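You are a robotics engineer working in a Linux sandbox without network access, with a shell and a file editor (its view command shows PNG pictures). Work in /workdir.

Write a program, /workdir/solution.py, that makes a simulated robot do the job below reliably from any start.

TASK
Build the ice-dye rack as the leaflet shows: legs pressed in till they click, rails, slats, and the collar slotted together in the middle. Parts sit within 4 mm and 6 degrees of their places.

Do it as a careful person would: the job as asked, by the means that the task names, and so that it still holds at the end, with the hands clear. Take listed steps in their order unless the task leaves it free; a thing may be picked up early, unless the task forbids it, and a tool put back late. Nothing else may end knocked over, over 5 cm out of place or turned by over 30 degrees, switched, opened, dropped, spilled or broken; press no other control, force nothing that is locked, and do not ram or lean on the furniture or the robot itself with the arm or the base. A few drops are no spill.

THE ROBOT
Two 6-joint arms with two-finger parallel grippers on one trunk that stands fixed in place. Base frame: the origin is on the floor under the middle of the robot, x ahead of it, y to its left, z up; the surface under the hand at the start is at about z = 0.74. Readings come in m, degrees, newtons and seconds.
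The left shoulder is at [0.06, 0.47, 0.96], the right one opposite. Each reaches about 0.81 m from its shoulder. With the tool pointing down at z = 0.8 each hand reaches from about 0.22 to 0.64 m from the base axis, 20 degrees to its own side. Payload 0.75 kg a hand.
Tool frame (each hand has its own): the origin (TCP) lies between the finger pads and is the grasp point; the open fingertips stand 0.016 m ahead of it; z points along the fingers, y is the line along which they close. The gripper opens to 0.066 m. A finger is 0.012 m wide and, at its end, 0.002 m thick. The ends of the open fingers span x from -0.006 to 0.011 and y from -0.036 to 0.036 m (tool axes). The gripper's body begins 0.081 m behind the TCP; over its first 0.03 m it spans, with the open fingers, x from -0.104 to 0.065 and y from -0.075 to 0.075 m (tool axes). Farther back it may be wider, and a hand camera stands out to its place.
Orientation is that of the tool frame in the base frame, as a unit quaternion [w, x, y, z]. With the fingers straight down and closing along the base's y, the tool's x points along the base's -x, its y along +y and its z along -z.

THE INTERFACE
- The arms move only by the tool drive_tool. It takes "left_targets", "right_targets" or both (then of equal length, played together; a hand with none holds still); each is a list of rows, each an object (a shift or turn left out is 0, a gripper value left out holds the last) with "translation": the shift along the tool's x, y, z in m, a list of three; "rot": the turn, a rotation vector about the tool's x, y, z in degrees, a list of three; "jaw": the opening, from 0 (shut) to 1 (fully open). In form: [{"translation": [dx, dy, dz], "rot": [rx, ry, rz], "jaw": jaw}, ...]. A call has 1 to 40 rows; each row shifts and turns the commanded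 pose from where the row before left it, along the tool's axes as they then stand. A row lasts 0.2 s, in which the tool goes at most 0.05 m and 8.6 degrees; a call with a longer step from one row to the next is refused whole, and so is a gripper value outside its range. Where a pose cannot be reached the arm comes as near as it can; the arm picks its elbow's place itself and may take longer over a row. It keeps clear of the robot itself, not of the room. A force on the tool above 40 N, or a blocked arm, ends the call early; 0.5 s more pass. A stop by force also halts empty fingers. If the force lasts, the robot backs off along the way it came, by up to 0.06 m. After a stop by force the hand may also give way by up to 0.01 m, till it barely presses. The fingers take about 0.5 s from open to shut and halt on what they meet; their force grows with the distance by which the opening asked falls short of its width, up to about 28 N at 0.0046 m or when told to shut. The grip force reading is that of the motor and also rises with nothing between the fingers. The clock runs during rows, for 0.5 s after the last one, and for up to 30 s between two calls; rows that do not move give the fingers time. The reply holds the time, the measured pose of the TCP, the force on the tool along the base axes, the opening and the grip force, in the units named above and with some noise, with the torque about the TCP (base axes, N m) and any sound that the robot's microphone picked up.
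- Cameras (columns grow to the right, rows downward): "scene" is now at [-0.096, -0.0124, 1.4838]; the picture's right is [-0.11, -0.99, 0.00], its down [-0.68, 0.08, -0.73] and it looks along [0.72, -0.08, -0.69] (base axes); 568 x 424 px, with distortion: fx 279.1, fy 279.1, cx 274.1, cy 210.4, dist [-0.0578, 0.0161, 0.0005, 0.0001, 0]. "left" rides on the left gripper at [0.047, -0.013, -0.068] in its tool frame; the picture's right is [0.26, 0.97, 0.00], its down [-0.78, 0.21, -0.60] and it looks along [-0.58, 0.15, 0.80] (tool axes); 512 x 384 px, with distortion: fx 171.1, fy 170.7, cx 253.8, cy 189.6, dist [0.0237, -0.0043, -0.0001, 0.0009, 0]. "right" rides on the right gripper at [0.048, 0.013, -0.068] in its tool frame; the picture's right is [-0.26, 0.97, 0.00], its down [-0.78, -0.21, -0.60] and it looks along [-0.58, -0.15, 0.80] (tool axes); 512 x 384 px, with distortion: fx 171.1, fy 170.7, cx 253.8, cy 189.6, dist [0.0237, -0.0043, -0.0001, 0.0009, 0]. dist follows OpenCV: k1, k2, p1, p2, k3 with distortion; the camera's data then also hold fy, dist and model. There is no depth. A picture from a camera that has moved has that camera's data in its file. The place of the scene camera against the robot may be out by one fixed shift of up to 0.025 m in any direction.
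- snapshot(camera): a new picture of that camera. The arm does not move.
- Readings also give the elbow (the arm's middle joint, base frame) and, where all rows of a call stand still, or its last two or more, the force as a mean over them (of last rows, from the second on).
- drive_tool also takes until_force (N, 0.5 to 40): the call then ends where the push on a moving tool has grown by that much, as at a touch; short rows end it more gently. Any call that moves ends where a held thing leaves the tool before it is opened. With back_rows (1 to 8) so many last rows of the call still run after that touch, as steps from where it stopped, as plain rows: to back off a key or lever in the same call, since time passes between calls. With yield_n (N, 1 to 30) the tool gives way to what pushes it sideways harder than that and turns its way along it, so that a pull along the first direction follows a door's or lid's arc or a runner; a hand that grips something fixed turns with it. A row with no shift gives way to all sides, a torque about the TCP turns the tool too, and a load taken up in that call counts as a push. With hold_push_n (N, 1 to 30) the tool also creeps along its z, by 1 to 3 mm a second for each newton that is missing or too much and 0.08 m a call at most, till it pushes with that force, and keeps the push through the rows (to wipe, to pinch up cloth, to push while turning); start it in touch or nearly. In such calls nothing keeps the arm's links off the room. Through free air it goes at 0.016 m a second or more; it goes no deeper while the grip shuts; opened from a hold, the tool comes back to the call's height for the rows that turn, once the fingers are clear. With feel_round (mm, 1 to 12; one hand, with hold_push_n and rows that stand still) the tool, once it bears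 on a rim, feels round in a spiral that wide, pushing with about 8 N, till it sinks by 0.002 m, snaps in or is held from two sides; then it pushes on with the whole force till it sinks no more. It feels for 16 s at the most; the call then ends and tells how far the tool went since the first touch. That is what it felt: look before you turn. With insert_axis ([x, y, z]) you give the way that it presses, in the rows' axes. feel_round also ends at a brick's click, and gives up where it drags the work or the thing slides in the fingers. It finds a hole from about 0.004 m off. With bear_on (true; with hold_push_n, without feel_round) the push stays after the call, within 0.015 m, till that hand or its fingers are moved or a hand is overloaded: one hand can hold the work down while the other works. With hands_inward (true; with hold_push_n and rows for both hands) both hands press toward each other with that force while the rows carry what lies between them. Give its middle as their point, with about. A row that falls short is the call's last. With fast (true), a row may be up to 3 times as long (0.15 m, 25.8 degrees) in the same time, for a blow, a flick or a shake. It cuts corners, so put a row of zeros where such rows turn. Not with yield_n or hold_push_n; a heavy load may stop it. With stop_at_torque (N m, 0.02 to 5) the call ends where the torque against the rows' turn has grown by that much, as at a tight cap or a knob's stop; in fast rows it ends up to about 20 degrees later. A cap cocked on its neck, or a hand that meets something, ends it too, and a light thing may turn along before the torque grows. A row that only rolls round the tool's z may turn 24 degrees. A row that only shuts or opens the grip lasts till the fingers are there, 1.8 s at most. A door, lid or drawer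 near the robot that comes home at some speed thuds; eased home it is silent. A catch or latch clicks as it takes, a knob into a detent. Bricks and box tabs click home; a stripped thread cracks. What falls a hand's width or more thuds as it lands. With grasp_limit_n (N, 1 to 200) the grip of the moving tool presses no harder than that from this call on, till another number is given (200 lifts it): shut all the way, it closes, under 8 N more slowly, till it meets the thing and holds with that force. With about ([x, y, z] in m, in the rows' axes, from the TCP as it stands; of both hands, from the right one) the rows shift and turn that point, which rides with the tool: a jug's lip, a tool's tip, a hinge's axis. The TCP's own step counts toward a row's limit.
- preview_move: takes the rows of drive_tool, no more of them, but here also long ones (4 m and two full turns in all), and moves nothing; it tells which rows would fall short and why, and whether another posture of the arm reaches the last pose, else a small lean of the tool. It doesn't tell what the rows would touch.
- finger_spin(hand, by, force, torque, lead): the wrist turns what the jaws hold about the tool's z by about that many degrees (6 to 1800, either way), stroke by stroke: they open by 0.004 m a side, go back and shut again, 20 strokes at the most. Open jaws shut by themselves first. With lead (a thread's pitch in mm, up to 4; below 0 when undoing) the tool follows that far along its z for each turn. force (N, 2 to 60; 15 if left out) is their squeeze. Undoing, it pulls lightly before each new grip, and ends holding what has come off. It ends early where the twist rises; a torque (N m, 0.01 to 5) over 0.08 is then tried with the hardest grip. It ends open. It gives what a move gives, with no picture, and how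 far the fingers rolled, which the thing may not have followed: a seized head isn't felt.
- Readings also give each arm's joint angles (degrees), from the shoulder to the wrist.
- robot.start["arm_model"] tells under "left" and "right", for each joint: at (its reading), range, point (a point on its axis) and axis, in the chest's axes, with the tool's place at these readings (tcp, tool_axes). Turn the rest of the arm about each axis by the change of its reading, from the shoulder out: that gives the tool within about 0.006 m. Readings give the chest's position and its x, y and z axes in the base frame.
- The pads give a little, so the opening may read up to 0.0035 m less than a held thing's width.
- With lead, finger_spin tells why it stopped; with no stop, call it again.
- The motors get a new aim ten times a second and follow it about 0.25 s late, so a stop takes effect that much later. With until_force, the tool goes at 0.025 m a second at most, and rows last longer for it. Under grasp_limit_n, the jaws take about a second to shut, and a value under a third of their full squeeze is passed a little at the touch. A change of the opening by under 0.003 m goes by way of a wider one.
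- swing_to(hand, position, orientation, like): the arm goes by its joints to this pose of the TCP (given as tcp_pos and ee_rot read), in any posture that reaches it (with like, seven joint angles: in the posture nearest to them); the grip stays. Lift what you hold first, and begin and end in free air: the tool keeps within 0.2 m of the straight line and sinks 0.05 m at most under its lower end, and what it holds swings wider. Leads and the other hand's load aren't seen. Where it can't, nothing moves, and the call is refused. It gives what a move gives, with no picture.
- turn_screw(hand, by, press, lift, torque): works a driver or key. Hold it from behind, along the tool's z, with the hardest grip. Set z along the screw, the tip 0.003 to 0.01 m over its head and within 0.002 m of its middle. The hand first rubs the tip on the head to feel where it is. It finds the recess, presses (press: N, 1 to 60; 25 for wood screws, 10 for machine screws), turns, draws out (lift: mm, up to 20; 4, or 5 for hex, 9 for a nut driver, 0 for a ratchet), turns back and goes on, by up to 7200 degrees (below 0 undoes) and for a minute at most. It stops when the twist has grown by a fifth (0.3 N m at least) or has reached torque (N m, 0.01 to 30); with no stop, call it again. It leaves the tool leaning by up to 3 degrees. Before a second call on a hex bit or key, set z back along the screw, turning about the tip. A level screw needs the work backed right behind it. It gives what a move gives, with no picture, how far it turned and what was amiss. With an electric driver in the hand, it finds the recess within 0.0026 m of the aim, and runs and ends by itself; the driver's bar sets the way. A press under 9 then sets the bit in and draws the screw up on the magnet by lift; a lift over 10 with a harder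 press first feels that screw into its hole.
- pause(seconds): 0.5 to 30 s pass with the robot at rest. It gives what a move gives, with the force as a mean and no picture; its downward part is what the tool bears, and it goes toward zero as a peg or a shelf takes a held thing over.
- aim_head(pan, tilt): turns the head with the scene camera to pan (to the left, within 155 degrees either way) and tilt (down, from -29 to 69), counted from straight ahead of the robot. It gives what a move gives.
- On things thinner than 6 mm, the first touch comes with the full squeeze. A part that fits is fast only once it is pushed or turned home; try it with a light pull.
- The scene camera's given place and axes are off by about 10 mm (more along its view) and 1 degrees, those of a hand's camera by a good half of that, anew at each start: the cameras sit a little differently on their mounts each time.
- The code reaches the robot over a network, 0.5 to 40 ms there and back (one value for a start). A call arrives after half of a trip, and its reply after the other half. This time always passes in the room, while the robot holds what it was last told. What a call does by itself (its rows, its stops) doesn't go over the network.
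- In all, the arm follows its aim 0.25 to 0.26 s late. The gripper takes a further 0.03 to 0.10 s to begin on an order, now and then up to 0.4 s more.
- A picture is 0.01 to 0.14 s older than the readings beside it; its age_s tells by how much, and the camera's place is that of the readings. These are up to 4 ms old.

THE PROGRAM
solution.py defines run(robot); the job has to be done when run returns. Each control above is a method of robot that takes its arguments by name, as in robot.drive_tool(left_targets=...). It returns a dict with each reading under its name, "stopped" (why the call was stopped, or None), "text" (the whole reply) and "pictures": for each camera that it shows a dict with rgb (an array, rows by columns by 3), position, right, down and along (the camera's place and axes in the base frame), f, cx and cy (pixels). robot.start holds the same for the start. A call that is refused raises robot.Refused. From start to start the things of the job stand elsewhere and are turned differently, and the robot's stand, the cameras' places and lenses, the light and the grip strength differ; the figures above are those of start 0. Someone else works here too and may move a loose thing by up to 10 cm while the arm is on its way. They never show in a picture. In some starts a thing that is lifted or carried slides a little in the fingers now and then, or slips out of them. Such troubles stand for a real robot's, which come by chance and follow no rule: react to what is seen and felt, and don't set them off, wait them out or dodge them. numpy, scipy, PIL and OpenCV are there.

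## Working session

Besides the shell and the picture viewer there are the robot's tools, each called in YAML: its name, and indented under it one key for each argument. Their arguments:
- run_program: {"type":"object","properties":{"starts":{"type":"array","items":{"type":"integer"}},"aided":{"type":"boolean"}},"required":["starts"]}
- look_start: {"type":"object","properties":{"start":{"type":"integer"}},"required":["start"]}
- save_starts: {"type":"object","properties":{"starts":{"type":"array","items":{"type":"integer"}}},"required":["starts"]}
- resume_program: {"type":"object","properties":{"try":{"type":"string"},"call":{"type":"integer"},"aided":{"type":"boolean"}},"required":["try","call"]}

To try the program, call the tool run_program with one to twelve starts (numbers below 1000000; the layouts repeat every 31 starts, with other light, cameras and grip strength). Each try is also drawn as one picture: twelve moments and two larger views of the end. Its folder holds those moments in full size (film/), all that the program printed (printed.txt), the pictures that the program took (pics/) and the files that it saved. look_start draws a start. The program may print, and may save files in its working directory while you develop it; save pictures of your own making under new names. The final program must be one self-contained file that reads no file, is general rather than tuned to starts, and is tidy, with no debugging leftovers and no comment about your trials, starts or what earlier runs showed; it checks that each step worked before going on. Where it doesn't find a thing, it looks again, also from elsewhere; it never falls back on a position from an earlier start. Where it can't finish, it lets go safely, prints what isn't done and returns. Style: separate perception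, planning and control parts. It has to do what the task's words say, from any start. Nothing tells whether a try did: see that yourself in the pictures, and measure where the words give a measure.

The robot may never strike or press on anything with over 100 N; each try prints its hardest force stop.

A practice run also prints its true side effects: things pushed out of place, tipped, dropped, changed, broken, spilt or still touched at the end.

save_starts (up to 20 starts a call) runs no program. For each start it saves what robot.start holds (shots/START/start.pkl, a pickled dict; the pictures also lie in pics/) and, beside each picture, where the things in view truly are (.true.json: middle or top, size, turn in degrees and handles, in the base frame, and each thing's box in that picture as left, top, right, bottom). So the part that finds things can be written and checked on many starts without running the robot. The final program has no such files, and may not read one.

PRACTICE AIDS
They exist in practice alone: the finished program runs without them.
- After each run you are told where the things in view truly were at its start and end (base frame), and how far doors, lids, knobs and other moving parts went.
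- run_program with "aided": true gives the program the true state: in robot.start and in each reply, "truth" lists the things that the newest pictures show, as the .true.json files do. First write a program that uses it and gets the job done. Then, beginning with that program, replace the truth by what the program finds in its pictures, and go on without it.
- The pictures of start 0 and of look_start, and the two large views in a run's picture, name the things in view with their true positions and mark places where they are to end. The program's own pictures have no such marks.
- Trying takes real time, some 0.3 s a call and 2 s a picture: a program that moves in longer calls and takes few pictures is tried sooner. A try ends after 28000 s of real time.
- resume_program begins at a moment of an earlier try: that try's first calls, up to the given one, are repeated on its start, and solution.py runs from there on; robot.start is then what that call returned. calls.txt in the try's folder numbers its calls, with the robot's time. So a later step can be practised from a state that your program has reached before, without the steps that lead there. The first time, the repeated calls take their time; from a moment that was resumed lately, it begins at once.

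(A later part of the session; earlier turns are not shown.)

```bash
cd /workdir && cat src/j_job.py; cat src/z_debug.py
```

```text
# ======================================================================================
# The job
# ======================================================================================
class Builder:
    """Does one move at a time, each chosen from what is known to be done so far."""
    SURVEY = [(0.34, 0.30, 0.96, 0, 0), (0.50, 0.31, 0.94, 0, 15), (0.44, 0.08, 0.94, 20, 15)]
    TABLE_POINTS = [(0.32, 0.0), (0.33, -0.3), (0.5, -0.5), (0.68, -0.32), (0.5, -0.25), (0.66, 0.0), (0.48, 0.0),
                    (0.33, 0.3), (0.5, 0.25), (0.68, 0.3), (0.5, 0.45)]
    TOLERANCE = {'rail': 2.5, 'slat': 2.8, 'long wall': 1.8, 'short wall': 3.0}
    MOVES, SEARCHES = 90, 3

    def __init__(self, robot):
        self.robot, self.belief = robot, Belief(robot.start)
        self.eyes, self.planner, self.motion = Eyes(robot, self.belief), Planner(self.belief), Motion(robot, self.belief)
        self.skills = Skills(self.belief, self.eyes, self.planner, self.motion)
        self.seats = leaflet_seats(self.belief.pan)
        self.rng = np.random.default_rng(0)
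        self.surveyed = self.reviewed = self.pan_goal = None
        self.vain_searches = self.pan_moves = 0
        self.redone = collections.Counter()

    def build(self):
        for _ in range(self.MOVES):
            try:
                if not self.next_move():
                    return
            except Stopped:
                with contextlib.suppress(Stopped):
                    self.skills.recover()

    def next_move(self):
        """Does the next thing that is due. Returns False when nothing is left that can be done."""
        belief, seats = self.belief, self.open_seats()
        step = seats[0].step if seats else None
        doubtful = [part for part in belief.parts if part.seat and not self.in_place(part, part.seat, 2.0)]
        if not self.surveyed:
            self.survey()
        elif belief.held():
            self.put_down(belief.held())
        elif self.motion.pops:
            self.unclick(self.motion.pops.pop())
        elif doubtful:
            self.confirm(doubtful[0], doubtful[0].seat, 2.0)
        elif belief.board.lost or any(part.lost and part.local is not None for part in belief.parts) or belief.pan.lost:
            return self.search()
        elif self.reviewed != (step,) and step != self.seats[0].step:
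            self.review(step)
        elif seats:
            return (self.arrange_pan() or self.clear_rack(seats[0]) or self.free_shut_in(seats)
                    or self.fill([seat for seat in seats if seat.step == step]) or self.rethink())
        else:
            return False
        return True

    def open_seats(self):
        taken = [part.seat for part in self.belief.parts]
        return [seat for seat in self.seats if seat not in taken]

    # ---- finding the parts ---------------------------------------------------------
    def survey(self):
        """A look from the head, then closer ones from both hands, which also show how each arm is off."""
        motion, eyes = self.motion, self.eyes
        self.robot.aim_head(pan=0, tilt=50)
        for hand in HANDS:
            motion.anchor(hand)
        self.skills.park(*HANDS)
        eyes.sweep('scene', COUNTS)
        for place in self.SURVEY:
            for group in [HANDS] if place[1] > 0.2 else [HANDS[:1], HANDS[1:]]:
                goals = {hand: tool_pose(hand, *(place if hand in group else Skills.PARKED)) for hand in HANDS}
                motion.follow({hand: [motion.joints(hand, T)] for hand, T in goals.items()}, FULL_OPENING, rest=2)
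                for hand, data in [(hand, eyes.shoot(hand)) for hand in group]:
                    eyes.study(hand, data, self.belief.parts, list(COUNTS)[1:])
        self.surveyed = True
        self.search()

    def search(self):
        """Looks for missing parts where they were last seen, from the head, and then all over the table."""
        belief = self.belief
        last_seen = [belief.pose(part)[:3, 3] for part in belief.parts[1:] if part.lost and part.local is not None]
        for point in last_seen + [None] + last_seen + [np.array([x, y, BOARD_TOP]) for x, y in self.TABLE_POINTS]:
            if not belief.missing():
                break
            if point is None:
                self.skills.park(*HANDS)
                self.eyes.sweep('scene', belief.missing())
            else:
                views = list(itertools.islice(self.planner.viewpoints(point, 0.24), 3))
                for hand, T in views and [views[self.rng.integers(len(views)) if self.vain_searches else 0]]:
                    self.skills.visit(hand, T)
                    self.eyes.sweep(hand, belief.missing())
        for part in belief.parts[2:]:
            if part.lost:
                belief.forget(part)
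        self.vain_searches += bool(belief.missing())
        self.reviewed = None
        return not (belief.pan.lost or belief.board.lost) or self.vain_searches < self.SEARCHES

    def rethink(self):
        """With no move at hand, looks at everything afresh and allows for moving the pan again."""
        self.vain_searches += 1
        if self.vain_searches > self.SEARCHES:
            return False
        for part in self.belief.loose(self.open_seats()[0].kind):
            self.belief.loosen(part, self.belief.wander(part))
            self.inspect(part)
        self.pan_moves = 0
        return self.search()

    # ---- checking ------------------------------------------------------------------
    def in_place(self, part, seat, grace=0.0):
        """Whether a part is believed to sit in its seat. A leg has clicked, which is proof enough.

        The mark is well inside the 4 mm allowed; it comes nearer to them for a seat that has been done over.
        """
        if part.kind == 'leg':
            return True
        shift, turn = self.planner.off_seat(part, seat)
        allowed = min(3.6, self.TOLERANCE[part.kind] + grace + 0.4 * self.redone[seat])
        return not part.lost and shift < allowed * MM and turn < 4.5 * DEG

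    def unclick(self, point):
        """A pop was heard with a hand at point: the nearest leg no longer counts as pressed in."""
        legs = [leg for leg in self.belief.of_kind('leg') if leg.seat]
        for leg in sorted(legs, key=lambda leg: norm(self.belief.pose(leg)[:3, 3] - point))[:1]:
            leg.seat = None
            self.belief.attach(leg, None)
            self.belief.loosen(leg, self.belief.wander(leg))
            self.inspect(leg)

    def inspect(self, part):
        """Looks at a part from up to three sides, till it shows well."""
        for hand, T in itertools.islice(self.planner.viewpoints(self.belief.pose(part)[:3, 3], 0.2), 3):
            self.skills.visit(hand, T)
            match = self.eyes.sweep(hand).matches.get(part)
            if match and match.good and match.seen > 0.35:
                return

    def confirm(self, part, seat, grace):
        """Takes a fresh look at a part that seems to be off its seat. If it is, it is eased in or counts as loose."""
        belief, planner = self.belief, self.planner
        belief.loosen(part, belief.wander(part))
        belief.pin(part, seat.base, seat.nearest(part.local), seat.grip())
        self.inspect(part)
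        if self.in_place(part, seat, grace):
            return
        self.redone[seat] += 1
        easy = planner.can_ease(part, seat) and self.redone[seat] % 4
        plan = planner.direct(part, planner.spots(part), Seat(part.kind, belief.pose(part))) if easy else NO_PLAN
        if not plan.pick:
            part.seat = None
            belief.attach(part, None)
        elif way := self.skills.ease_in(part, plan.pick, seat):
            self.accept(part, seat, self.skills.release(part, way, seat))

    def review(self, step):
        """Looks the rack over from two sides before the next step is begun."""
        belief = self.belief
        built = [part for part in belief.parts if part.seat]
        for part in built:
            if part.kind != 'leg':
                belief.loosen(part, 0.01 * belief.wander(part))
        top = max(belief.pose(part)[2, 3] for part in built)
        for hand, T in itertools.islice(self.planner.viewpoints(np.r_[belief.pose(belief.pan)[:2, 3], top], 0.21), 2):
            self.skills.visit(hand, T)
            self.eyes.sweep(hand)
        self.reviewed = (step,)

    # ---- building ------------------------------------------------------------------
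    def arrange_pan(self):
        """Brings the pan within easy reach, first clearing its way. Returns whether that took a move."""
        belief, planner, pan = self.belief, self.planner, self.belief.pan
        if self.pan_moves == 0:
            self.pan_goal = planner.pan_place(self.open_seats())
        self.pan_moves += 1
        if self.pan_goal is not None and self.pan_moves < 12 and differs(belief.pose(pan), self.pan_goal, 14, 180):
            lane = np.vstack([apply(T, pan.shape.corners) for T in (belief.pose(pan), self.pan_goal)])
            for part in planner.in_the_way(self.pan_goal):
                if self.move(planner.aside(part, planner.spots(part), belief.pose(part)[:2, 3], [lane])):
                    return True
            plan = planner.direct(pan, planner.spots(pan), Seat('pan', self.pan_goal))
            if plan.pick:
                self.skills.drag_pan(plan)
                self.inspect(pan)
                return True
        self.pan_goal = None
        return False

    def clear_rack(self, seat):
        """Sets aside the topmost thing on the rack that isn't due yet. Returns whether there was one."""
        belief, planner = self.belief, self.planner
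        early = [part for part in belief.things() if part.seat and part.seat.step > seat.step]
        early += [part for part in belief.loose() if part.kind != seat.kind and planner.over_pan(part)]
        early.sort(key=lambda part: (-belief.pose(part)[2, 3] - 0.01 * (part.kind == 'short wall')))
        return any(self.move(planner.aside(part, planner.spots(part), belief.pose(part)[:2, 3])) for part in early)

    def free_shut_in(self, seats):
        """Fetches a part that the growing rack would shut in. Returns whether there was one."""
        belief, planner = self.belief, self.planner
        for part in planner.shut_in(seats):
            if self.move(planner.aside(part, planner.spots(part), (0.38, math.copysign(0.33, belief.pose(part)[1, 3])))):
                return True
        return False

    def fill(self, seats):
        """Fills one of the seats: with a part that lies on the rack if there is one, else the farthest seat first."""
        belief, planner = self.belief, self.planner
        loose = belief.loose(seats[0].kind)
        for parts, order in (([part for part in loose if planner.over_pan(part)], 1), (loose, -1)):
            if parts:
                middle = np.mean([belief.pose(part)[:3, 3] for part in parts], 0)
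                for seat in sorted(seats, key=lambda seat: order * norm(planner.goal(seat)[:3, 3] - middle)):
                    if self.move(planner.choose(parts, seat)):
                        return True
        return any(self.move(planner.make_room(part)) for part in loose)

    def move(self, plan):
        """Carries a plan out as far as it goes; next time, other grasps are preferred. Returns False if there is no plan."""
        if plan.pick:
            self.planner.mishaps[plan.part, plan.pick.grasp] += 0.3
            if self.skills.pick_up(plan.part, plan.pick):
                self.deliver(plan.part, plan.seat)
        return bool(plan.pick)

    def deliver(self, part, seat):
        """Takes the held part to a seat, by way of the other hand if need be, and lets go of it there."""
        skills, misses = self.skills, 0
        for _ in range(7):
            plan = self.planner.transfer(part, skills.holding(part), seat) if skills.still_held(part) else NO_PLAN
            if not plan.pick or misses > 3 or self.belief.pan.lost and seat.base:
                return
            if plan.taker:
                skills.hand_over(part, plan)
                continue
            offset = self.rng.normal(size=6) * (MM, MM, 0, 0, 0, 0.4 * DEG) * (misses > 1)
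            if skills.lower(part, plan.place, seat, offset):
                view = skills.release(part, plan.place, seat)
                return self.accept(part, seat, view) if seat.base else None
            misses += 1

    def accept(self, part, seat, view):
        """Has a part that was just let go of confirmed, unless it is plainly seen to sit well."""
        match = view.matches.get(part)
        if part.kind != 'leg' and not (match and match.good and self.in_place(part, seat)):
            self.confirm(part, seat, 0.4)
        if not self.open_seats():
            self.reviewed = None

    def put_down(self, part):
        """Sets a held part down on a free place."""
        plan = self.planner.aside(part, self.skills.holding(part), self.belief.pose(part)[:2, 3])
        if plan.pick:
            self.deliver(part, plan.seat)
        if self.belief.held():
            self.skills.let_go(part)

    def finish(self):
        """Lets go, takes the hands clear, and says what isn't done."""
        with contextlib.suppress(Stopped):
            if self.belief.held():
                self.put_down(self.belief.held())
            self.skills.park(*HANDS)
        undone = collections.Counter(seat.kind for seat in self.open_seats())
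        print('Not done: ' + ', '.join(f'{count} x {kind}' for kind, count in undone.items()) if undone else 'The rack is built.')


def run(robot):
    builder = Builder(robot)
    with contextlib.suppress(robot.Refused):
        builder.build()
    builder.finish()


# ---------------- debug layer (never part of the final program) ----------------
import pickle, time, os
np.set_printoptions(precision=1, suppress=True, linewidth=200)
KIND={'drip pan':'pan','notched rail':'rail','rack slat':'slat','rack leg':'leg','long collar wall':'long wall','short collar wall':'short wall'}
class Dbg:
    f=None; n=0; b=None; depth=0; truth=None; calls=[]; t=0
def say(*a):
    if Dbg.f is None: Dbg.f=open('debug.txt','w',buffering=1)
    print('%6.1f %4.0f'%(Dbg.t,time.process_time()),' '*Dbg.depth,*a,file=Dbg.f)
def name(x):
    if isinstance(x,Part): return '%s%d'%(x.kind[:2],(x.rows.start-66)//6)
    if isinstance(x,Way):
        G=x.grasp.T; return '%s[site %s%s lean %.0f open %.0f c%.1f]'%(x.hand[0],G[:3,3]*1000,'' if x.grasp.start is G else ' askew',math.degrees(math.asin(np.clip(cross(x.grasp.approach,G[:3,2])@G[:3,1],-1,1))),x.opening,x.cost)
    if isinstance(x,Seat): return 'seat(%s %.0f %.0f)'%(x.kind,*(x.T[:2,3]*1000))
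    if isinstance(x,Plan): return 'plan c%.1f %s %s%s -> %s %s'%(x.cost,name(x.part),name(x.pick),' HANDOVER' if x.taker else '',name(x.place),name(x.seat))
    if hasattr(x,"matches"): return ""
    if isinstance(x,np.ndarray): return str(x[:3,3]*1000) if x.shape==(4,4) else str(x*1000)
    if isinstance(x,(tuple,list)): return '('+' '.join(map(name,x))+')'
    if isinstance(x,float): return '%.4g'%x
    return '' if callable(x) else str(x)
def traced(cls,fn,quiet=False):
    if not hasattr(cls,fn): return
    orig=getattr(cls,fn)
    def wrapper(self,*a,**k):
        if not quiet: say('>',fn,*[name(x) for x in a])
        Dbg.depth+=1
        try: r=orig(self,*a,**k)
        finally: Dbg.depth-=1
        if r is not None or quiet: say('<',fn,*([name(x) for x in a] if quiet else []),'=',name(r))
        return r
    setattr(cls,fn,wrapper)
for fn in 'survey search rethink inspect confirm review move deliver put_down unclick finish'.split(): traced(Builder,fn)
for fn in 'recover take hand_over drag_pan lower release let_go ease_in rake'.split(): traced(Skills,fn)
traced(Planner,'pan_place',True)
_accept=Builder.accept
def accept(self,part,seat,match):
    own=difference(self.belief.pose(part),self.belief.pose(seat.base)@seat.T); R=self.belief.pose(seat.base)[:3,:3]
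    sh,tn=self.planner.off_seat(part,seat); say('ACCEPT?',name(part),R.T@own[:3]*1000,'%.1f mm %.1f deg'%(sh*1000,tn/DEG)); _accept(self,part,seat,match)
Builder.accept=accept
def _wrap_fit(fn):
    orig=getattr(Skills,fn)
    def w(self,part,seat,approach):
        r=None
        try: r=orig(self,part,seat,approach); return r
        finally: say('DESCENDED',r,'h %.1f beside %.1f'%(approach.height()*1000,approach.beside()*1000),self.motion.sounds)
    setattr(Skills,fn,w)
_wrap_fit('fit'); _wrap_fit('stand')
_next=Builder.next_move
def next_move(self):
    if Dbg.t>CAP: say('TIME CAP'); return False
    return _next(self)
Builder.next_move=next_move
CAP=1100
_bear=Motion.bear
def bear(self,hand,force,point):
    a=self.belief.pose(hand); _bear(self,hand,force,point); say('bear',force,'moved',difference(self.belief.pose(hand),a)[:3]*1000,'F',np.array(self.reply[hand+'_ft_force']))
Motion.bear=bear
_finish=Builder.finish
def finish(self):
    _finish(self); dump()
    for p in self.belief.parts:
        if p.seat: say('END',name(p),name(p.seat),(p.local-p.seat.T)[:3,3]*1000)
Builder.finish=finish
traced(Motion,'grip',True)
_init=Builder.__init__
def init(self,robot):
    _init(self,robot); Dbg.b=self; os.makedirs('looks',exist_ok=True)
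    pickle.dump({k:v for k,v in robot.start.items()},open('looks/start.pkl','wb'))
Builder.__init__=init
def state(b):
    e,P,parts=b.errors.copy(),b.P.copy(),[dict(vars(p)) for p in b.parts]
    for d in parts:
        d.pop('shape'); d['parent']=b.parts.index(d['parent']) if isinstance(d['parent'],Part) else d['parent']
        d['seat']=d['seat'] and {k:v for k,v in vars(d['seat']).items() if k!='base'}
    return e,P.astype(np.float64),parts,dict(b.q),dict(b.gap),dict(b.seen_at)
_shoot=Eyes.shoot
def shoot(self,camera):
    r=self.robot.snapshot(camera=camera); Dbg.truth=r.get('truth'); return r['pictures'][camera]
Eyes.shoot=shoot
_study=Eyes.study
def study(self,camera,data,parts,search=()):
    b=self.belief; Dbg.n+=1
    ok,png=cv2.imencode('.png',np.asarray(data['rgb'],np.uint8))
    pickle.dump((state(b),camera,dict(data,rgb=png),[b.parts.index(p) for p in parts],list(search),Dbg.truth),open('looks/%03d.pkl'%Dbg.n,'wb'))
    before={p:inv(b.pose(camera))@b.pose(p) for p in parts if p.local is not None and camera in HANDS}
    v=_study(self,camera,data,parts,search); out=[]
    for p,m in v.matches.items():
        txt='%s:%.2f/%.1f%s'%(name(p),m.score,m.seen,'' if m.good else ' LOST' if p.lost else ' bad')
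        if p in before and p in parts[:2]:
            d=difference(inv(b.pose(camera))@b.pose(p),before[p]); txt+=' d%s %s'%(d[:3]*1000,d[3:]/DEG)
        out.append(txt)
    say('look',Dbg.n,camera,' '.join(out))
    return v
Eyes.study=study
_send=Motion.send
def send(self,rows):
    try: _send(self,rows)
    finally:
        rep=self.reply; Dbg.t=rep['t']
        Dbg.calls.append({k:v for k,v in rep.items() if k not in('truth','pictures','text')}|{'aim':dict(self.aim),'goal':dict(self.goal),'side':dict(self.side),'trim':dict(self.trim),'held':bool(self.belief.held()),'rows':{h:len(x) for h,x in rows.items()}})
        if rep['stopped']: say('STOPPED',rep['stopped'])
        if any('out of reach' in k for k in rep): say('STOPPED',rep['text'][:200].replace('\n',' '),[v for k,v in rep.items() if 'out of reach' in k])
        if rep.get('heard'): say('SOUND',repr(rep['heard']))
Motion.send=send
_anchor=Motion.anchor
def anchor(self,hand):
    r=self.reply; was=hand in self.adrift; d=(self.goal[hand]-self.belief.q[hand])/DEG; _anchor(self,hand)
    if self.reply is not r or was: say('ANCHOR',hand,'adrift' if was else d,'refused' if self.reply is r else '')
Motion.anchor=anchor
_steer=Motion.steer
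def steer(self,hand,T,*a,**k):
    r=_steer(self,hand,T,*a,**k); d=difference(self.belief.pose(hand),T)
    say('steer z%.1f err'%(T[2,3]*1000),d[:3]*1000,d[3:]/DEG,'F',np.array(self.reply[hand+'_ft_force'])); return r
Motion.steer=steer
def dump(): pickle.dump(Dbg.calls,open('calls.pkl','wb'))
```

```bash
cd /workdir && cat tmp/sum.sh tmp/seg.sh; tmp/sum.sh 021_start50 | tail -70 | cut -c1-200
```

```text
#!/bin/bash
# short log of a run: sum.sh RUN [from_t] [to_t]
awk -v a=${2:-0} -v b=${3:-99999} '$1>=a && $1<=b' /workdir/runs/$1/debug.txt | grep -E "> move|DESC|ACCEPT|STOPPED|take = False|> (search|rethink|confirm|review|put_down|hand_over|drag_pan|recover|unclick|let_go)|'pop'|CAP" | sed -E 's/\[site[^]]*\]//g; s/ lean / /g; s/ open [0-9]+ c[0-9.]+\]//g; s/^ *([0-9]+)\.[0-9] +[0-9]+ +/\1 /; s/> move plan/MOVE/; s/DESCENDED/D/' | cut -c1-110
#!/bin/bash
awk -v a=$2 -v b=$3 '$1>=a && $1<=b' /workdir/runs/$1/debug.txt | sed -E 's/^ *([0-9.]+) +[0-9]+ +/\1 /; s/ +/ /g; s/\[ /[/g' | cut -c1-${4:-130}
43 > search
43 > drag_pan plan c1.5 pa1 r -15 -> r -15 seat(pan 429 -35)
66 MOVE c0.2 le19 r -15 -> r -15 seat(leg 105 68)
88 D True h 0.1 beside 0.9 ['snap']
93 ACCEPT? le19 [ 0. -0.  0.] 0.1 mm 0.2 deg
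93 MOVE c0.8 le18 r 45 -> r 45 seat(leg 105 -68)
118 D True h -0.3 beside 0.7 ['snap']
122 ACCEPT? le18 [-0.1 -0.  -0. ] 0.1 mm 0.1 deg
122 MOVE c0.7 le20 r -30 -> r -30 seat(leg -105 68)
148 D True h -0.6 beside 0.8 ['snap']
152 ACCEPT? le20 [-0. -0. -0.] 0.0 mm 0.1 deg
152 MOVE c4.4 le17 r -30 -> r -30 seat(leg 430 -284)
181 MOVE c0.7 le17 r 45 -> r 45 seat(leg -105 -68)
207 D True h -0.0 beside 1.0 ['snap']
211 ACCEPT? le17 [-0.  0.  0.] 0.0 mm 0.1 deg
211 > review 3
221 MOVE c0.7 ra2 l 30 -> l 30 seat(rail 0 -68)
247 D True h 0.4 beside 1.1 []
251 ACCEPT? ra2 [-0.4 -0.2  0.1] 0.4 mm 0.3 deg
251 MOVE c0.2 ra3 l 15 -> l 15 seat(rail 0 68)
261 < take = False
261 > search
263 > review 3
275 MOVE c0.7 ra3 l 0 -> l 0 seat(rail 0 68)
296 D True h 0.8 beside 0.2 []
300 ACCEPT? ra3 [-0.2 -0.1  0.1] 0.2 mm 0.5 deg
300 > review 4
312 MOVE c3.1 sl14 l -30 HANDOVER -> r 30 seat(slat -72 0)
324 > search
325 STOPPED stopped in row 1 (left hand): the held thing left the tool; the commanded pose is now the measured
325 > recover
329 > search
332 > review 4
346 MOVE c3.2 sl13 l 15 HANDOVER -> r -45 seat(slat -72 0)
358 > hand_over sl13 plan c2.8 sl13 l 15 HANDOVER -> r -45 seat(slat -72 0)
402 D True h 3.2 beside 2.0 []
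406 ACCEPT? sl13 [ 0.3 -1.1 -0.1] 1.1 mm 0.5 deg
406 MOVE c2.1 sl14 l -45 -> l -45 seat(slat -36 0)
432 D True h -0.2 beside 1.6 []
437 ACCEPT? sl14 [-0.2  2.1 -0.2] 2.1 mm 0.2 deg
437 MOVE c1.3 sl12 l -15 -> l -15 seat(slat 0 0)
459 D True h 0.3 beside 1.2 []
463 ACCEPT? sl12 [ 0.2 -0.3 -0. ] 0.4 mm 0.5 deg
463 MOVE c0.5 sl10 l -15 -> l -15 seat(slat 36 0)
485 D True h -0.0 beside 1.1 []
489 ACCEPT? sl10 [-0.  -0.6 -0.1] 0.7 mm 0.4 deg
489 MOVE c0.4 sl11 l -15 -> l -15 seat(slat 72 0)
512 D True h 0.5 beside 1.2 []
516 ACCEPT? sl11 [ 0.3 -0.2 -0. ] 0.3 mm 0.2 deg
516 > review 5
528 MOVE c0.3 lo4 r 15 -> r 15 seat(long wall 0 -46)
558 D True h 0.4 beside 0.8 []
562 ACCEPT? lo4 [-0.2  1.   0.1] 1.0 mm 1.2 deg
562 MOVE c0.3 lo5 r 0 -> r 0 seat(long wall 0 46)
583 D True h 0.4 beside 0.8 []
588 ACCEPT? lo5 [0.1 0.9 0.2] 0.9 mm 0.2 deg
588 > review 6
596 MOVE c0.7 sh8 r 30 -> r 30 seat(short wall 66 0)
628 D True h -1.1 beside 1.7 []
633 ACCEPT? sh8 [-0.4 -0.3 -0.1] 0.5 mm 0.3 deg
633 MOVE c0.0 sh7 r 0 -> r 0 seat(short wall -66 0)
662 D False h 16.5 beside 0.8 []
671 D False h 35.9 beside 1.0 []
690 D False h 18.9 beside 1.1 []
711 D True h -0.6 beside 0.7 []
715 ACCEPT? sh7 [ 0.2 -1.3 -0.2] 1.3 mm 0.1 deg
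715 > confirm sl13 seat(slat -72 0) 2
728 > review None
```

```bash
cd /workdir && tmp/seg.sh 021_start50 645 712 150; cat tmp/tr.py
```

```text
645.3 steer z786.7 err [0.1 -0.1 -0.3] [-0.1 0. 0. ] F [-2.6 0.2 1.8]
646.3 < grip right 0 = 8.8
646.3 < take = True
647.8 > deliver sh7 seat(short wall -66 0)
647.8 > lower sh7 r[site [2. 0. 17.2] lean 0 open 32 c0.0] seat(short wall -66 0) [-0. 0. -0. -0. 0. 0.]
650.3 look 108 right pa1:0.82/0.1 d[-9.7 0.4 -0.4] [0. -0. 0.] sh7:0.94/0.3 d[-0.2 -0.1 0.5] [0. -1.6 -0.6] lo5:0.95/0.7 lo4:0.91/0.5 sl10:0.61/0.6 ba
651.9 look 109 right pa1:0.68/0.1 d[11. 0.1 0.8] [0. 0. -0.1] lo5:0.83/0.3 d[-0.3 -0.5 1.2] [0.7 0.1 -0.1] lo4:0.89/0.4 sl10:0.67/0.5 sl13:0.73/0.1 sl
653.0 steer z927.8 err [-1.3 1.9 -0.1] [-0.1 0.3 -0.2] F [1.3 1.5 1.8]
653.8 steer z924.7 err [-0.1 1.1 -0.9] [-0.1 0.3 0.1] F [1.7 0.7 0.9]
654.6 steer z920.8 err [-0.2 0.2 -1.6] [-0.1 0.4 0.1] F [2.1 1.6 1.8]
655.3 steer z917.0 err [0.6 -0.5 -2.9] [-0.2 0.1 0.1] F [1.9 2.3 1.7]
656.1 steer z911.1 err [0.8 -0.8 -0.2] [-0.1 0. 0.1] F [0.8 1.7 1.3]
656.8 steer z907.9 err [0.3 -1.1 -0. ] [-0.1 0. 0. ] F [1.7 1. 2.2]
657.6 steer z904.9 err [0.5 -0.6 1.7] [0.1 -0.1 0. ] F [-0.3 -0.3 1.9]
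658.3 steer z901.9 err [0.9 -0.4 0.8] [0.1 -0.2 0.1] F [0.5 0.1 2.6]
659.0 steer z898.9 err [0.5 -0.1 0.2] [0.1 -0.1 0.1] F [1.4 1.1 0.9]
659.7 steer z895.9 err [0.4 -0.1 0.1] [0.1 -0.1 0.1] F [1. 1. 1.6]
660.5 steer z892.9 err [0.3 -0.2 0.2] [0.1 -0.3 0.2] F [2.7 3.4 5.8]
661.4 bear 2 moved [-0.2 0. -0.7] F [-1.7 -2.2 5.2]
662.3 bear 4 moved [-0.7 -0.1 -1.9] F [2.8 3.2 8.6]
662.3 DESCENDED False h 16.5 beside 0.8 []
664.6 < lower = False
664.6 > lower sh7 r[site [2.3 0. 17.6] lean 2 open 32 c0.0] seat(short wall -66 0) [0. -0. -0. -0. 0. 0.]
665.9 look 110 right pa1:0.69/0.1 d[0.3 0.2 -0.3] [-0. 0. 0.] sh7:0.93/0.3 d[-1.2 -0. -0.7] [0.1 -5.3 -0.2] lo5:0.85/0.6 lo4:0.88/0.4 sl10:0.70/0.6 sl
667.3 look 111 right pa1:0.84/0.2 d[-0.1 0.1 -0.2] [-0. 0. -0.] lo5:0.85/0.6 d[0. 0.3 -0.1] [-0.1 0. -0.1] lo4:0.87/0.2 sl10:0.76/0.5 sl12:0.97/0.5 sl
668.2 steer z928.3 err [0.9 0.7 -5.1] [-0. 0.4 0.2] F [2.4 2.2 1.3]
668.9 steer z920.2 err [0.1 -0.6 -4.7] [-0.2 0.5 -0. ] F [2.1 3.1 2.1]
669.6 steer z916.2 err [0.8 -0.5 -3.7] [-0. 0.2 -0.1] F [6.2 4. 6.3]
670.5 bear 2 moved [-0.8 -0.3 -3.3] F [-0.7 1.3 4.9]
671.5 bear 4 moved [-0. -0. -0.1] F [4.4 4.8 6.6]
671.5 DESCENDED False h 35.9 beside 1.0 []
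673.3 < lower = False
673.3 > lower sh7 r[site [2.6 0. 16.8] lean 7 open 32 c0.1] seat(short wall -66 0) [-0.2 -1.1 0. -0. -0. 4.3]
679.5 look 112 right pa1:0.72/0.4 d[1.1 0.5 0.6] [-0.1 -0. -0.1] sh7:0.87/0.3 d[-1.6 0. 0.2] [-0.2 -5. 0.1] lo5:0.60/0.2 bad lo4:0.78/0.7 sl10:0.76/0.
680.9 look 113 right pa1:0.81/0.3 d[0.6 0.2 -0.3] [-0. -0. 0.1] lo5:0.63/0.1 d[0.5 -0.1 -0.1] [0.4 -0. 0.2] lo4:0.80/0.8 sl12:0.98/0.6 sl14:0.14/0.2 b
681.8 steer z926.3 err [-0.1 1.2 0.4] [0.1 -0.2 -0. ] F [3.1 3.7 -0.1]
682.6 steer z923.3 err [-1.3 1. 1.2] [0.2 -0. 0. ] F [1.5 1.4 0.1]
683.3 steer z920.3 err [0.2 0.2 4. ] [0.2 -0. -0.1] F [1.1 0.7 1.2]
684.0 steer z917.3 err [0.2 -0.5 0.1] [-0.1 -0. -0. ] F [0.2 1.1 1.6]
684.7 steer z916.5 err [0.5 -0.1 -1.3] [-0.1 -0. -0. ] F [1.4 0. 2.5]
685.5 steer z912.1 err [0.2 -0.3 -2.2] [-0.1 0. -0.1] F [1.4 0.6 2.2]
686.2 steer z906.9 err [-0.3 -0.6 -1.3] [-0.1 0. -0.1] F [0.1 0.7 1.3]
686.9 steer z902.6 err [0.4 0.2 -1.1] [-0.1 0. 0. ] F [0.8 0.3 1.4]
687.6 steer z898.5 err [-0.2 -0.3 -0.1] [-0.1 0. 0. ] F [1.3 -0.4 1.7]
688.4 steer z895.4 err [-0.2 -0.1 -0.2] [-0.1 0. 0.1] F [0.2 0.8 0.7]
689.1 steer z892.2 err [0.3 0.6 1.5] [-0. -0.1 0.2] F [0.4 0.2 5.8]
690.0 bear 2 moved [-0.4 -0. -1. ] F [-0.2 -0.3 6.4]
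690.9 bear 4 moved [-0.1 0.2 -0.3] F [2.8 0.2 8.8]
690.9 DESCENDED False h 18.9 beside 1.1 []
693.2 < lower = False
693.2 > lower sh7 r[site [2.5 0.1 17.1] lean 12 open 32 c0.1] seat(short wall -66 0) [-2.3 0.4 -0. 0. -0. 1.4]
694.5 look 114 right pa1:0.84/0.4 d[-0.1 -0.1 -0.2] [-0. -0. -0.] sh7:0.79/0.4 d[-0.9 -0. 0.3] [-0.3 0.4 0.3] lo5:0.66/0.1 lo4:0.78/0.8 sl10:0.76/0.7 
695.8 look 115 right pa1:0.79/0.3 d[-0.1 0.1 -0.1] [-0. -0. 0.1] lo5:0.63/0.1 d[-0.1 0. -0.1] [0.1 -0. 0.1] lo4:0.82/0.8 sl12:0.97/0.6 sl10:0.74/0.6
696.7 steer z927.0 err [-1.9 1.7 -1.6] [-0.2 0.3 0.4] F [0.1 1. 1.3]
697.4 steer z922.4 err [-0.7 1.3 -0.7] [0.1 0.3 0.3] F [0.9 0.9 1.5]
698.1 steer z918.7 err [0.1 0.7 0.4] [0.2 0.2 0.2] F [-0.2 0.7 1.7]
698.9 steer z916.9 err [1.2 -1.6 -0.4] [-0.3 -0.1 -0.4] F [1.7 1.4 1.5]
699.6 steer z916.5 err [1. -1.9 -1.1] [-0.3 -0.1 -0.5] F [-0.8 -1.1 0.8]
700.3 steer z915.4 err [0.7 -0.6 -1.6] [0. -0.1 -0.3] F [1. 1.3 2.2]
701.0 steer z910.8 err [0.2 -0.7 0.3] [0. -0.1 -0.2] F [1.1 1. 0.9]
701.8 steer z907.8 err [0.6 -0.1 1.6] [0.1 -0.1 -0.1] F [0.5 1.1 1.1]
702.6 steer z904.8 err [0.9 0.5 1.2] [0.1 -0.1 -0.1] F [1.3 1.1 0.3]
703.5 steer z901.8 err [-0.8 -1. -1.8] [0.1 0.1 0.1] F [-1.5 -1.7 1.9]
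704.3 steer z897.1 err [-0.9 -1.4 0.1] [0. 0.5 0.1] F [-1.3 -1.4 1.9]
705.0 steer z894.1 err [0.6 -0.3 0.2] [0. 0. 0.1] F [-0.7 0.1 1.4]
705.7 steer z891.1 err [0.5 -0.2 0.6] [0.1 0. -0. ] F [0.4 0.1 1.8]
706.5 steer z888.1 err [0.6 0.1 1.1] [0.2 -0.1 -0.1] F [0.3 0.2 2.2]
707.2 steer z885.1 err [0.3 0.5 -0.1] [-0.1 -0.1 -0. ] F [0.7 -1.5 0.5]
707.9 steer z882.0 err [-0.7 0.9 -0.9] [-0.3 0. 0.2] F [0.2 0.6 2. ]
708.6 steer z878.0 err [-1.3 2.1 -0.6] [-0.1 0. 0.6] F [0.8 0.1 1. ]
709.4 steer z876.9 err [-0.5 1.4 -0.1] [-0.2 0.2 0.2] F [0.7 1.1 1.2]
710.1 steer z876.8 err [0.6 -0. -0.5] [-0.1 0. 0.1] F [-0.8 0.4 2. ]
710.8 steer z873.3 err [0.4 0.1 1.3] [0.1 0. 0. ] F [1.2 0.7 1.9]
711.5 steer z872.4 err [0.6 0.3 0.9] [0.1 0. 0. ] F [0.8 1.4 2.5]
711.5 DESCENDED True h -0.6 beside 0.7 []
711.5 < lower = True
711.5 > release sh7 r[site [2.5 0.1 17.1] lean 12 open 32 c0.1] seat(short wall -66 0)
# truth of parts in the pan's frame over a range of looks (only changes are shown).  usage: tr.py RUN prefix,prefix N0 N1
import sys,pickle,numpy as np,math,re
np.set_printoptions(precision=1,suppress=True,linewidth=200)
KIND={'drip pan':'pa','notched rail':'ra','rack slat':'sl','rack leg':'le','long collar wall':'lo','short collar wall':'sh'}
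run,kinds,a,b=sys.argv[1],sys.argv[2].split(','),int(sys.argv[3]),int(sys.argv[4])
times={int(m[2]):float(m[1]) for m in re.finditer(r'^\s*(\S+)\s+\d+\s+look (\d+)',open(f'/workdir/runs/{run}/debug.txt').read(),re.M)}
pan=None; seen=[]
for n in range(1,b+1):
    try: tr=pickle.load(open(f'/workdir/runs/{run}/looks/{n:03d}.pkl','rb'))[5]
    except FileNotFoundError: break
    tr=tr['things'] if isinstance(tr,dict) else tr
    if n==a and len(sys.argv)>5: print(tr[0])
    for t in tr:
        if t['name']=='drip pan': pan=t
    if n<a: continue
    th=math.radians(pan['yaw']); R=np.array([[math.cos(th),math.sin(th),0],[-math.sin(th),math.cos(th),0],[0,0,1]]); out=[]
    for t in tr:
        k=KIND.get(t['name'])
        if k in kinds:
            key=[x for x in t if 'turn' in x or 'yaw' in x][0]; c=np.array(t['centre']); sig=np.r_[c*1000,t[key],t.get('tilt',0)]
            if any(np.abs(sig-s).max()<1.1 for s in seen): continue
            seen.append(sig); p=R@(c-pan['centre'])*1000 if k!='pa' else c*1000
            out.append('%s%s y%.1f t%s'%(k,p,(t[key]-(k!='pa')*math.degrees(th)+45)%180-45,t.get('tilt','-')))
    if out: print(n,times.get(n),' '.join(out))
```

```bash
cd /workdir && python3 tmp/tr.py 021_start50 lo,sh 95 125 1 | cut -c1-260; cat tmp/lk.py
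```

```text
{'name': 'drip pan', 'centre': [0.429, -0.034, 0.761], 'size': [0.27, 0.2, 0.024], 'yaw': -90.0, 'tilt': 0, 'foot_top_z': [0.749, 0.773]}
95 568.8 lo[ 0. 45. 95.] y0.0 t0 sh[469.  76.  -1.] y72.0 t0 lo[163. -10.   8.] y96.0 t0 sh[366. 138.   8.] y90.0 t0
96 579.5 lo[ -0. -44. 134.] y1.0 t1
97 580.8 lo[ -0. -44. 110.] y1.0 t0
98 588.1 lo[ -0. -46.  95.] y0.0 t0
103 616.5 sh[-66.   1. 173.] y90.0 t1
104 618.1 sh[-64.  -1. 141.] y89.0 t1
105 633.0 sh[-66.   1.  95.] y90.0 t2
108 650.3 sh[ 65.  -5. 176.] y90.0 t1
109 651.9 sh[ 62.  -3. 152.] y91.0 t2
110 665.9 sh[ 63.  -0. 178.] y93.0 t2
111 667.3 sh[ 64.  -2. 154.] y92.0 t3
112 679.5 sh[ 65.  -4. 177.] y93.0 t3
113 680.9 sh[ 66.  -0. 152.] y92.0 t1
114 694.5 lo[  2. -46.  95.] y-1.0 t0 sh[ 63.  -2. 179.] y91.0 t0
115 695.8 sh[ 62.  -3. 153.] y92.0 t0
116 715.5 lo[-1. 47. 95.] y1.0 t0 sh[66.  2. 95.] y90.0 t0
# usage: lk.py RUNDIR N [N...]  replays looks and draws overlays.  env: S scale, BOX=x0,y0,x1,y1, PRE=1 (before update), G gamma, RAW=1
exec(open('/workdir/tmp/off.py').read())
def load(run,n):
    start=pickle.load(open(f'/workdir/runs/{run}/looks/start.pkl','rb'))
    st,camera,data,idx,search,truth=pickle.load(open(f'/workdir/runs/{run}/looks/{n:03d}.pkl','rb'))
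    b=Belief(start); e,P,parts,q,gap,seen=st
    b.errors,b.P,b.q,b.gap,b.seen_at=e,P,q,gap,seen
    for p,d in zip(b.parts,parts):
        d=dict(d); d['parent']=b.parts[d['parent']] if isinstance(d['parent'],int) else d['parent']
        if d['seat']:
            s=Seat.__new__(Seat); vars(s).update(d['seat']); d['seat']=s
        vars(p).update(d)
    b._cache={}
    data=dict(data,rgb=cv2.imdecode(data['rgb'],1))
    return b,camera,data,[b.parts[i] for i in idx],search,truth
def nm(x): return '%s%d'%(x.kind[:2],(x.rows.start-66)//6)
def replay(run,n):
    b,camera,data,parts,search,truth=load(run,n)
    v=View(b,camera,data)
    if not os.environ.get('PRE'):
        if camera in HANDS: v.align()
        v.track(parts)
        for k in search: v.detect(k)
    return b,v,truth
if __name__=='__main__' and sys.argv[0].endswith('lk.py'):
    ims=[]; box=os.environ.get('BOX'); box=box and [int(x) for x in box.split(',')]
    for n in map(int,sys.argv[2:]):
        b,v,truth=replay(sys.argv[1],n)
        print(n,v.name,' '.join('%s:%.2f/%.1f%s'%(nm(p),m.score,m.seen,'' if m.good else '!') for p,m in v.matches.items()))
        S=int(os.environ.get('S',2)); G=float(os.environ.get('G',1))
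        if os.environ.get('RAW'): ims.append(draw(v.picture,[],flip=v.name!='scene',scale=S,box=box,gamma=G))
        ims.append(overlay(v,S,box,G))
    grid(ims,int(os.environ.get('C',2)))
```

```bash
cd /workdir && S=1 timeout 200 python3 tmp/lk.py 021_start50 108 109 111 113
```

```text
108 right pa1:0.82/0.1 sh7:0.94/0.3 lo5:0.95/0.7 lo4:0.91/0.5 sl10:0.61/0.6! sl13:0.87/0.3 sl12:0.96/0.6
109 right pa1:0.68/0.1 lo5:0.83/0.3 lo4:0.89/0.4 sl10:0.67/0.5 sl13:0.73/0.1 sl12:0.97/0.5
111 right pa1:0.84/0.2 lo5:0.85/0.6 lo4:0.87/0.2 sl10:0.76/0.5 sl12:0.97/0.5 sl13:0.35/0.1!
113 right pa1:0.81/0.3 lo5:0.63/0.1 lo4:0.80/0.8 sl12:0.98/0.6 sl14:0.14/0.2! sl13:0.84/0.5
```

View /workdir/tmp/a.png

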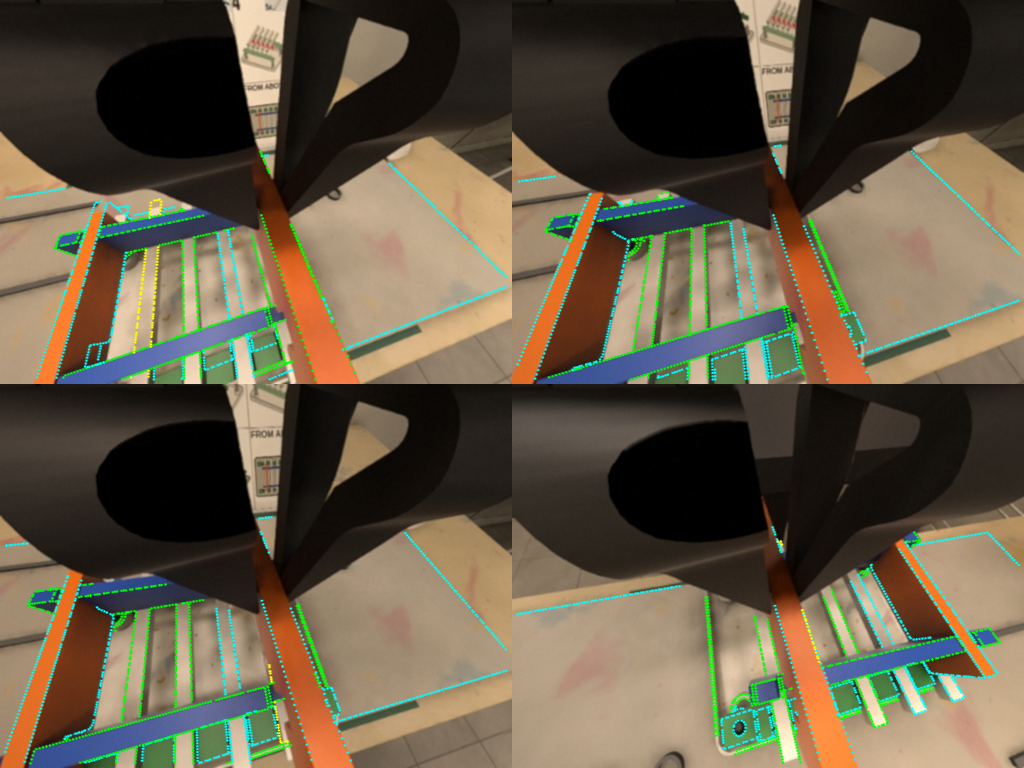

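```bash
cd /workdir && ls runs/021_start33 && grep END runs/021_start33/debug.txt | cut -c1-100 && tmp/sum.sh 021_start31 760 850 | head -30
```

```text
calls.pkl
calls.txt
debug.txt
film
film.png
looks
pics
printed.txt
solution.py
  68.7   34     DESCENDED True h 0.8 beside 0.4 ['snap']
  94.8   35     DESCENDED True h -0.6 beside 0.7 ['snap']
 149.7   39     DESCENDED True h 0.2 beside 0.2 ['snap']
 198.7   41     DESCENDED True h 1.0 beside 1.1 ['snap']
 232.1   43     DESCENDED True h 0.5 beside 1.2 []
 271.0   45     DESCENDED True h 0.2 beside 1.2 []
 310.1   47     DESCENDED True h -0.8 beside 0.9 []
 345.6   48     DESCENDED True h 0.8 beside 0.7 []
 374.2   50     DESCENDED True h -0.6 beside 0.7 []
 802.8  128     DESCENDED True h -1.4 beside 1.5 []
 905.1  144     DESCENDED True h 0.1 beside 1.6 []
 967.5  147     DESCENDED True h 1.0 beside 0.6 []
 999.7  148     DESCENDED True h 1.9 beside 1.0 []
1055.5  150     DESCENDED True h -0.1 beside 0.9 []
1118.3  153     DESCENDED True h 0.3 beside 1.9 []
1125.6  153  END ra2 seat(rail 0 -68) [-0.7 -0.2  0.1]
1125.6  153  END ra3 seat(rail 0 68) [-0.  -0.5 -0. ]
1125.6  153  END lo4 seat(long wall 0 46) [-0.5 -0.1 -0.4]
1125.6  153  END lo5 seat(long wall 0 -46) [-0.2  0.   0. ]
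1125.6  153  END sh7 seat(short wall -66 0) [-0.   0.6 -0.1]
1125.6  153  END sh8 seat(short wall 66 0) [ 0.2 -0.8 -0.1]
1125.6  153  END sl10 seat(slat 72 0) [-0.6  0.4 -0.1]
1125.6  153  END sl11 seat(slat -72 0) [-0.5 -0.8 -0.1]
1125.6  153  END sl12 seat(slat 36 0) [-0.   0.7 -0.4]
1125.6  153  END sl13 seat(slat 0 0) [-0.5  1.9 -0.3]
1125.6  153  END sl14 seat(slat -36 0) [ 0.1 -3.1 -0.3]
1125.6  153  END le17 seat(leg 105 -68) [-0. -0.  0.]
1125.6  153  END le18 seat(leg -105 -68) [-0.  -0.1 -0. ]
1125.6  153  END le19 seat(leg 105 68) [0.  0.  0.1]
1125.6  153  END le20 seat(leg -105 68) [0.  0.  0.2]
762 > confirm sl13 seat(slat 36 0) 2
768 MOVE c0.5 lo4 r -15 -> r -15 seat(long wall 466 -260)
788 MOVE c0.9 sl11 r 15 -> r 15 seat(slat 72 0)
792 < take = False
792 MOVE c0.7 sl11 r -15 -> r -15 seat(slat 72 0)
806 < take = False
806 MOVE c0.9 sl11 r -15 -> r -15 seat(slat 72 0)
816 < take = False
816 MOVE c1.1 sl11 l -30 -> l -30 seat(slat 72 0)
823 < take = False
823 MOVE c0.9 sl11 r 15 -> r 15 seat(slat 72 0)
838 < take = False
838 MOVE c0.8 sl11 r 0 -> r 0 seat(slat 72 0)
```

```bash
cd /workdir && tmp/seg.sh 021_start31 788 850 170 | grep -v steer; python3 tmp/tr.py 021_start31 sl 1 999 | tail -22 | cut -c1-200
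```

```text
788.7 look 125 right pa1:0.91/0.1 d[1.5 0.1 -0.3] [0. 0. 0.] lo4:0.93/0.8 d[0. 0.1 0.7] [0.1 -0.2 -0.1] sh8:0.87/0.1
788.7 < release = 
788.7 < move = True
788.7 > move plan c0.9 sl11 r[site [25.6 0. 13. ] lean 15 open 23 c0.4] -> r[site [25.6 0. 13. ] lean 15 open 23 c0.4] seat(slat 72 0)
788.7 > take sl11 r[site [25.6 0. 13. ] lean 15 open 23 c0.4]
792.7 look 126 right sl11:0.82/0.9 bad d[-23.7 1.2 -5.6] [-0.1 -2.1 0.8] pa1:0.78/0.3 d[0.5 1.6 -0.4] [-0. 0. -0.1] sl13:0.94/0.9 sl10:0.97/0.5 ra3:0.81/0.7 ra2:0.78/0.4 
792.7 < take = False
792.7 < move = True
792.7 > move plan c0.7 sl11 r[site [-1.7 0. 14. ] lean -15 open 23 c0.3] -> r[site [-1.7 0. 14. ] lean -15 open 23 c0.3] seat(slat 72 0)
792.7 > take sl11 r[site [-1.7 0. 14. ] lean -15 open 23 c0.3]
799.0 look 127 right sl11:0.64/0.8 d[1.8 0.1 1. ] [-1.9 -0.2 0.4] pa1:0.73/0.1 d[1. -0.2 0.1] [0. 0. -0.] sl13:0.84/0.8 sl10:0.98/0.7 ra3:0.77/0.7 ra2:0.68/0.0
800.7 look 128 right sl11:0.50/0.8 bad d[-0.4 -0.2 -0.4] [0.4 0.1 0. ] pa1:0.80/0.2 d[0.1 -0.2 0.1] [-0. -0.1 0.1] sl13:0.64/0.5 ra3:0.58/0.2 bad le17:0.82/0.1 sl10:0.83/
806.4 < take = False
806.4 < move = True
806.4 > move plan c0.9 sl11 r[site [18.3 0. 14. ] lean -15 open 23 c0.4] -> r[site [18.3 0. 14. ] lean -15 open 23 c0.3] seat(slat 72 0)
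806.4 > take sl11 r[site [18.3 0. 14. ] lean -15 open 23 c0.4]
808.0 look 129 right sl11:0.63/0.7 d[2.2 0.2 1.2] [-1.4 -2.2 -0.1] pa1:0.65/0.1 d[0.1 0.3 -0.1] [0. 0. -0.] sl13:0.97/0.7 sl10:0.91/0.6 ra3:0.82/0.7 le17:0.82/0.2
809.9 look 130 right sl11:0.52/0.7 bad d[-0.3 -0.1 -1.1] [-0.7 0.8 0.2] pa1:0.74/0.2 d[0.1 -0.2 0.1] [-0.1 0. -0. ] sl13:0.56/0.5 ra3:0.72/0.4 le17:0.70/0.3 sl10:0.84/0.5
816.4 < take = False
816.4 < move = True
816.4 > move plan c1.1 sl11 l[site [-6.3 0. 14.9] lean -30 open 23 c0.5] -> l[site [-6.3 0. 14.9] lean -30 open 23 c0.3] seat(slat 72 0)
820.0 > take sl11 l[site [-6.3 0. 14.9] lean -30 open 23 c0.5]
823.1 look 131 left sl11:0.80/0.7 d[-12.4 -0.5 5.7] [1.5 -3.9 0.2] pa1:0.81/0.2 d[0.6 0.2 0.5] [0.1 0. 0.1] sl13:0.98/0.9 sl10:0.91/0.9 ra3:0.84/0.3 ra2:0.78/0.5
823.1 < take = False
823.1 < move = True
823.1 > move plan c0.9 sl11 r[site [5.6 0. 13. ] lean 15 open 23 c0.4] -> r[site [5.6 0. 13. ] lean 15 open 23 c0.4] seat(slat 72 0)
826.7 > take sl11 r[site [5.6 0. 13. ] lean 15 open 23 c0.4]
830.5 look 132 right sl11:0.93/1.0 d[-4.7 0.3 -0.4] [-2.7 1.9 -1.2] pa1:0.79/0.3 d[1.6 -0.2 0.1] [0.1 0.1 -0.1] sl13:0.96/0.9 sl10:0.97/0.4 ra3:0.78/0.5 ra2:0.74/0.3 le19
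832.3 look 133 right sl11:0.83/0.9 d[-0.2 0.1 -0.4] [-0.4 0.1 -0.1] pa1:0.67/0.2 d[-0.1 0.1 -0.2] [-0. -0. -0.] sl13:0.91/0.4 ra2:0.71/0.2 le19:0.83/0.2 sl10:0.97/0.4 ra3
838.8 < take = False
838.8 < move = True
838.8 > move plan c0.8 sl11 r[site [-38. 0. 12.] lean 0 open 23 c0.3] -> r[site [-38. 0. 12.] lean 0 open 23 c0.3] seat(slat 72 0)
838.8 > take sl11 r[site [-38. 0. 12.] lean 0 open 23 c0.3]
845.0 look 134 right sl11:0.68/1.0 d[1.1 0. 0.7] [-0.6 -0.7 0. ] pa1:0.86/0.5 d[1.1 0.1 0.4] [-0. 0. 0.1] sl13:0.99/1.0 sl10:0.89/0.8 ra2:0.67/0.7 ra3:0.83/0.5
846.8 look 135 right sl11:0.57/1.0 d[0.2 -0.1 -0.1] [0.5 -0. -0. ] pa1:0.81/0.5 d[0.2 0. -0.2] [0.1 0. -0. ] ra2:0.80/0.6 sl13:0.86/0.6 sl10:0.74/0.4 ra3:0.76/0.2
49 295.4 sl[ 86.4 -14.6 208. ] y7.0 t15
51 300.3 sl[ 86.4 -14.6 210. ] y7.0 t15
52 313.4 sl[-70.1   4.5 115. ] y1.0 t1
53 314.8 sl[-71.9   3.3  92. ] y1.0 t1
54 324.4 sl[-73.3  -1.9  69. ] y1.0 t0
58 344.2 sl[ 73.6  -0.  117. ] y0.0 t1
59 345.6 sl[72.4  0.8 94. ] y0.0 t1
60 356.7 sl[71.4  0.7 69. ] y0.0 t0
63 381.7 sl[-38.   -2.6 114. ] y1.0 t1
64 383.1 sl[-36.8  -3.5  92. ] y1.0 t1
65 392.7 sl[-36.1  -1.4  69. ] y1.0 t0
68 409.2 sl[ 38.1   1.7 117. ] y0.0 t1
69 410.6 sl[38.1  1.7 94. ] y0.0 t1
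70 415.7 sl[ 38.4  -1.3 117. ] y0.0 t1
71 417.0 sl[37.6 -2.4 92. ] y0.0 t1
72 426.4 sl[36.2  0.4 69. ] y1.0 t0
75 449.7 sl[  2.    0.2 115. ] y0.0 t3
76 451.0 sl[ 2.   0.2 92. ] y1.0 t3
77 463.3 sl[-0.1  1.  69. ] y1.0 t0
136 854.4 sl[ 74.3   2.1 123. ] y0.0 t1 sl[-71.2  -2.7  69. ] y0.0 t0
137 855.8 sl[76.   4.3 96. ] y0.0 t1
145 904.2 sl[73.3  1.9 69. ] y0.0 t0
```

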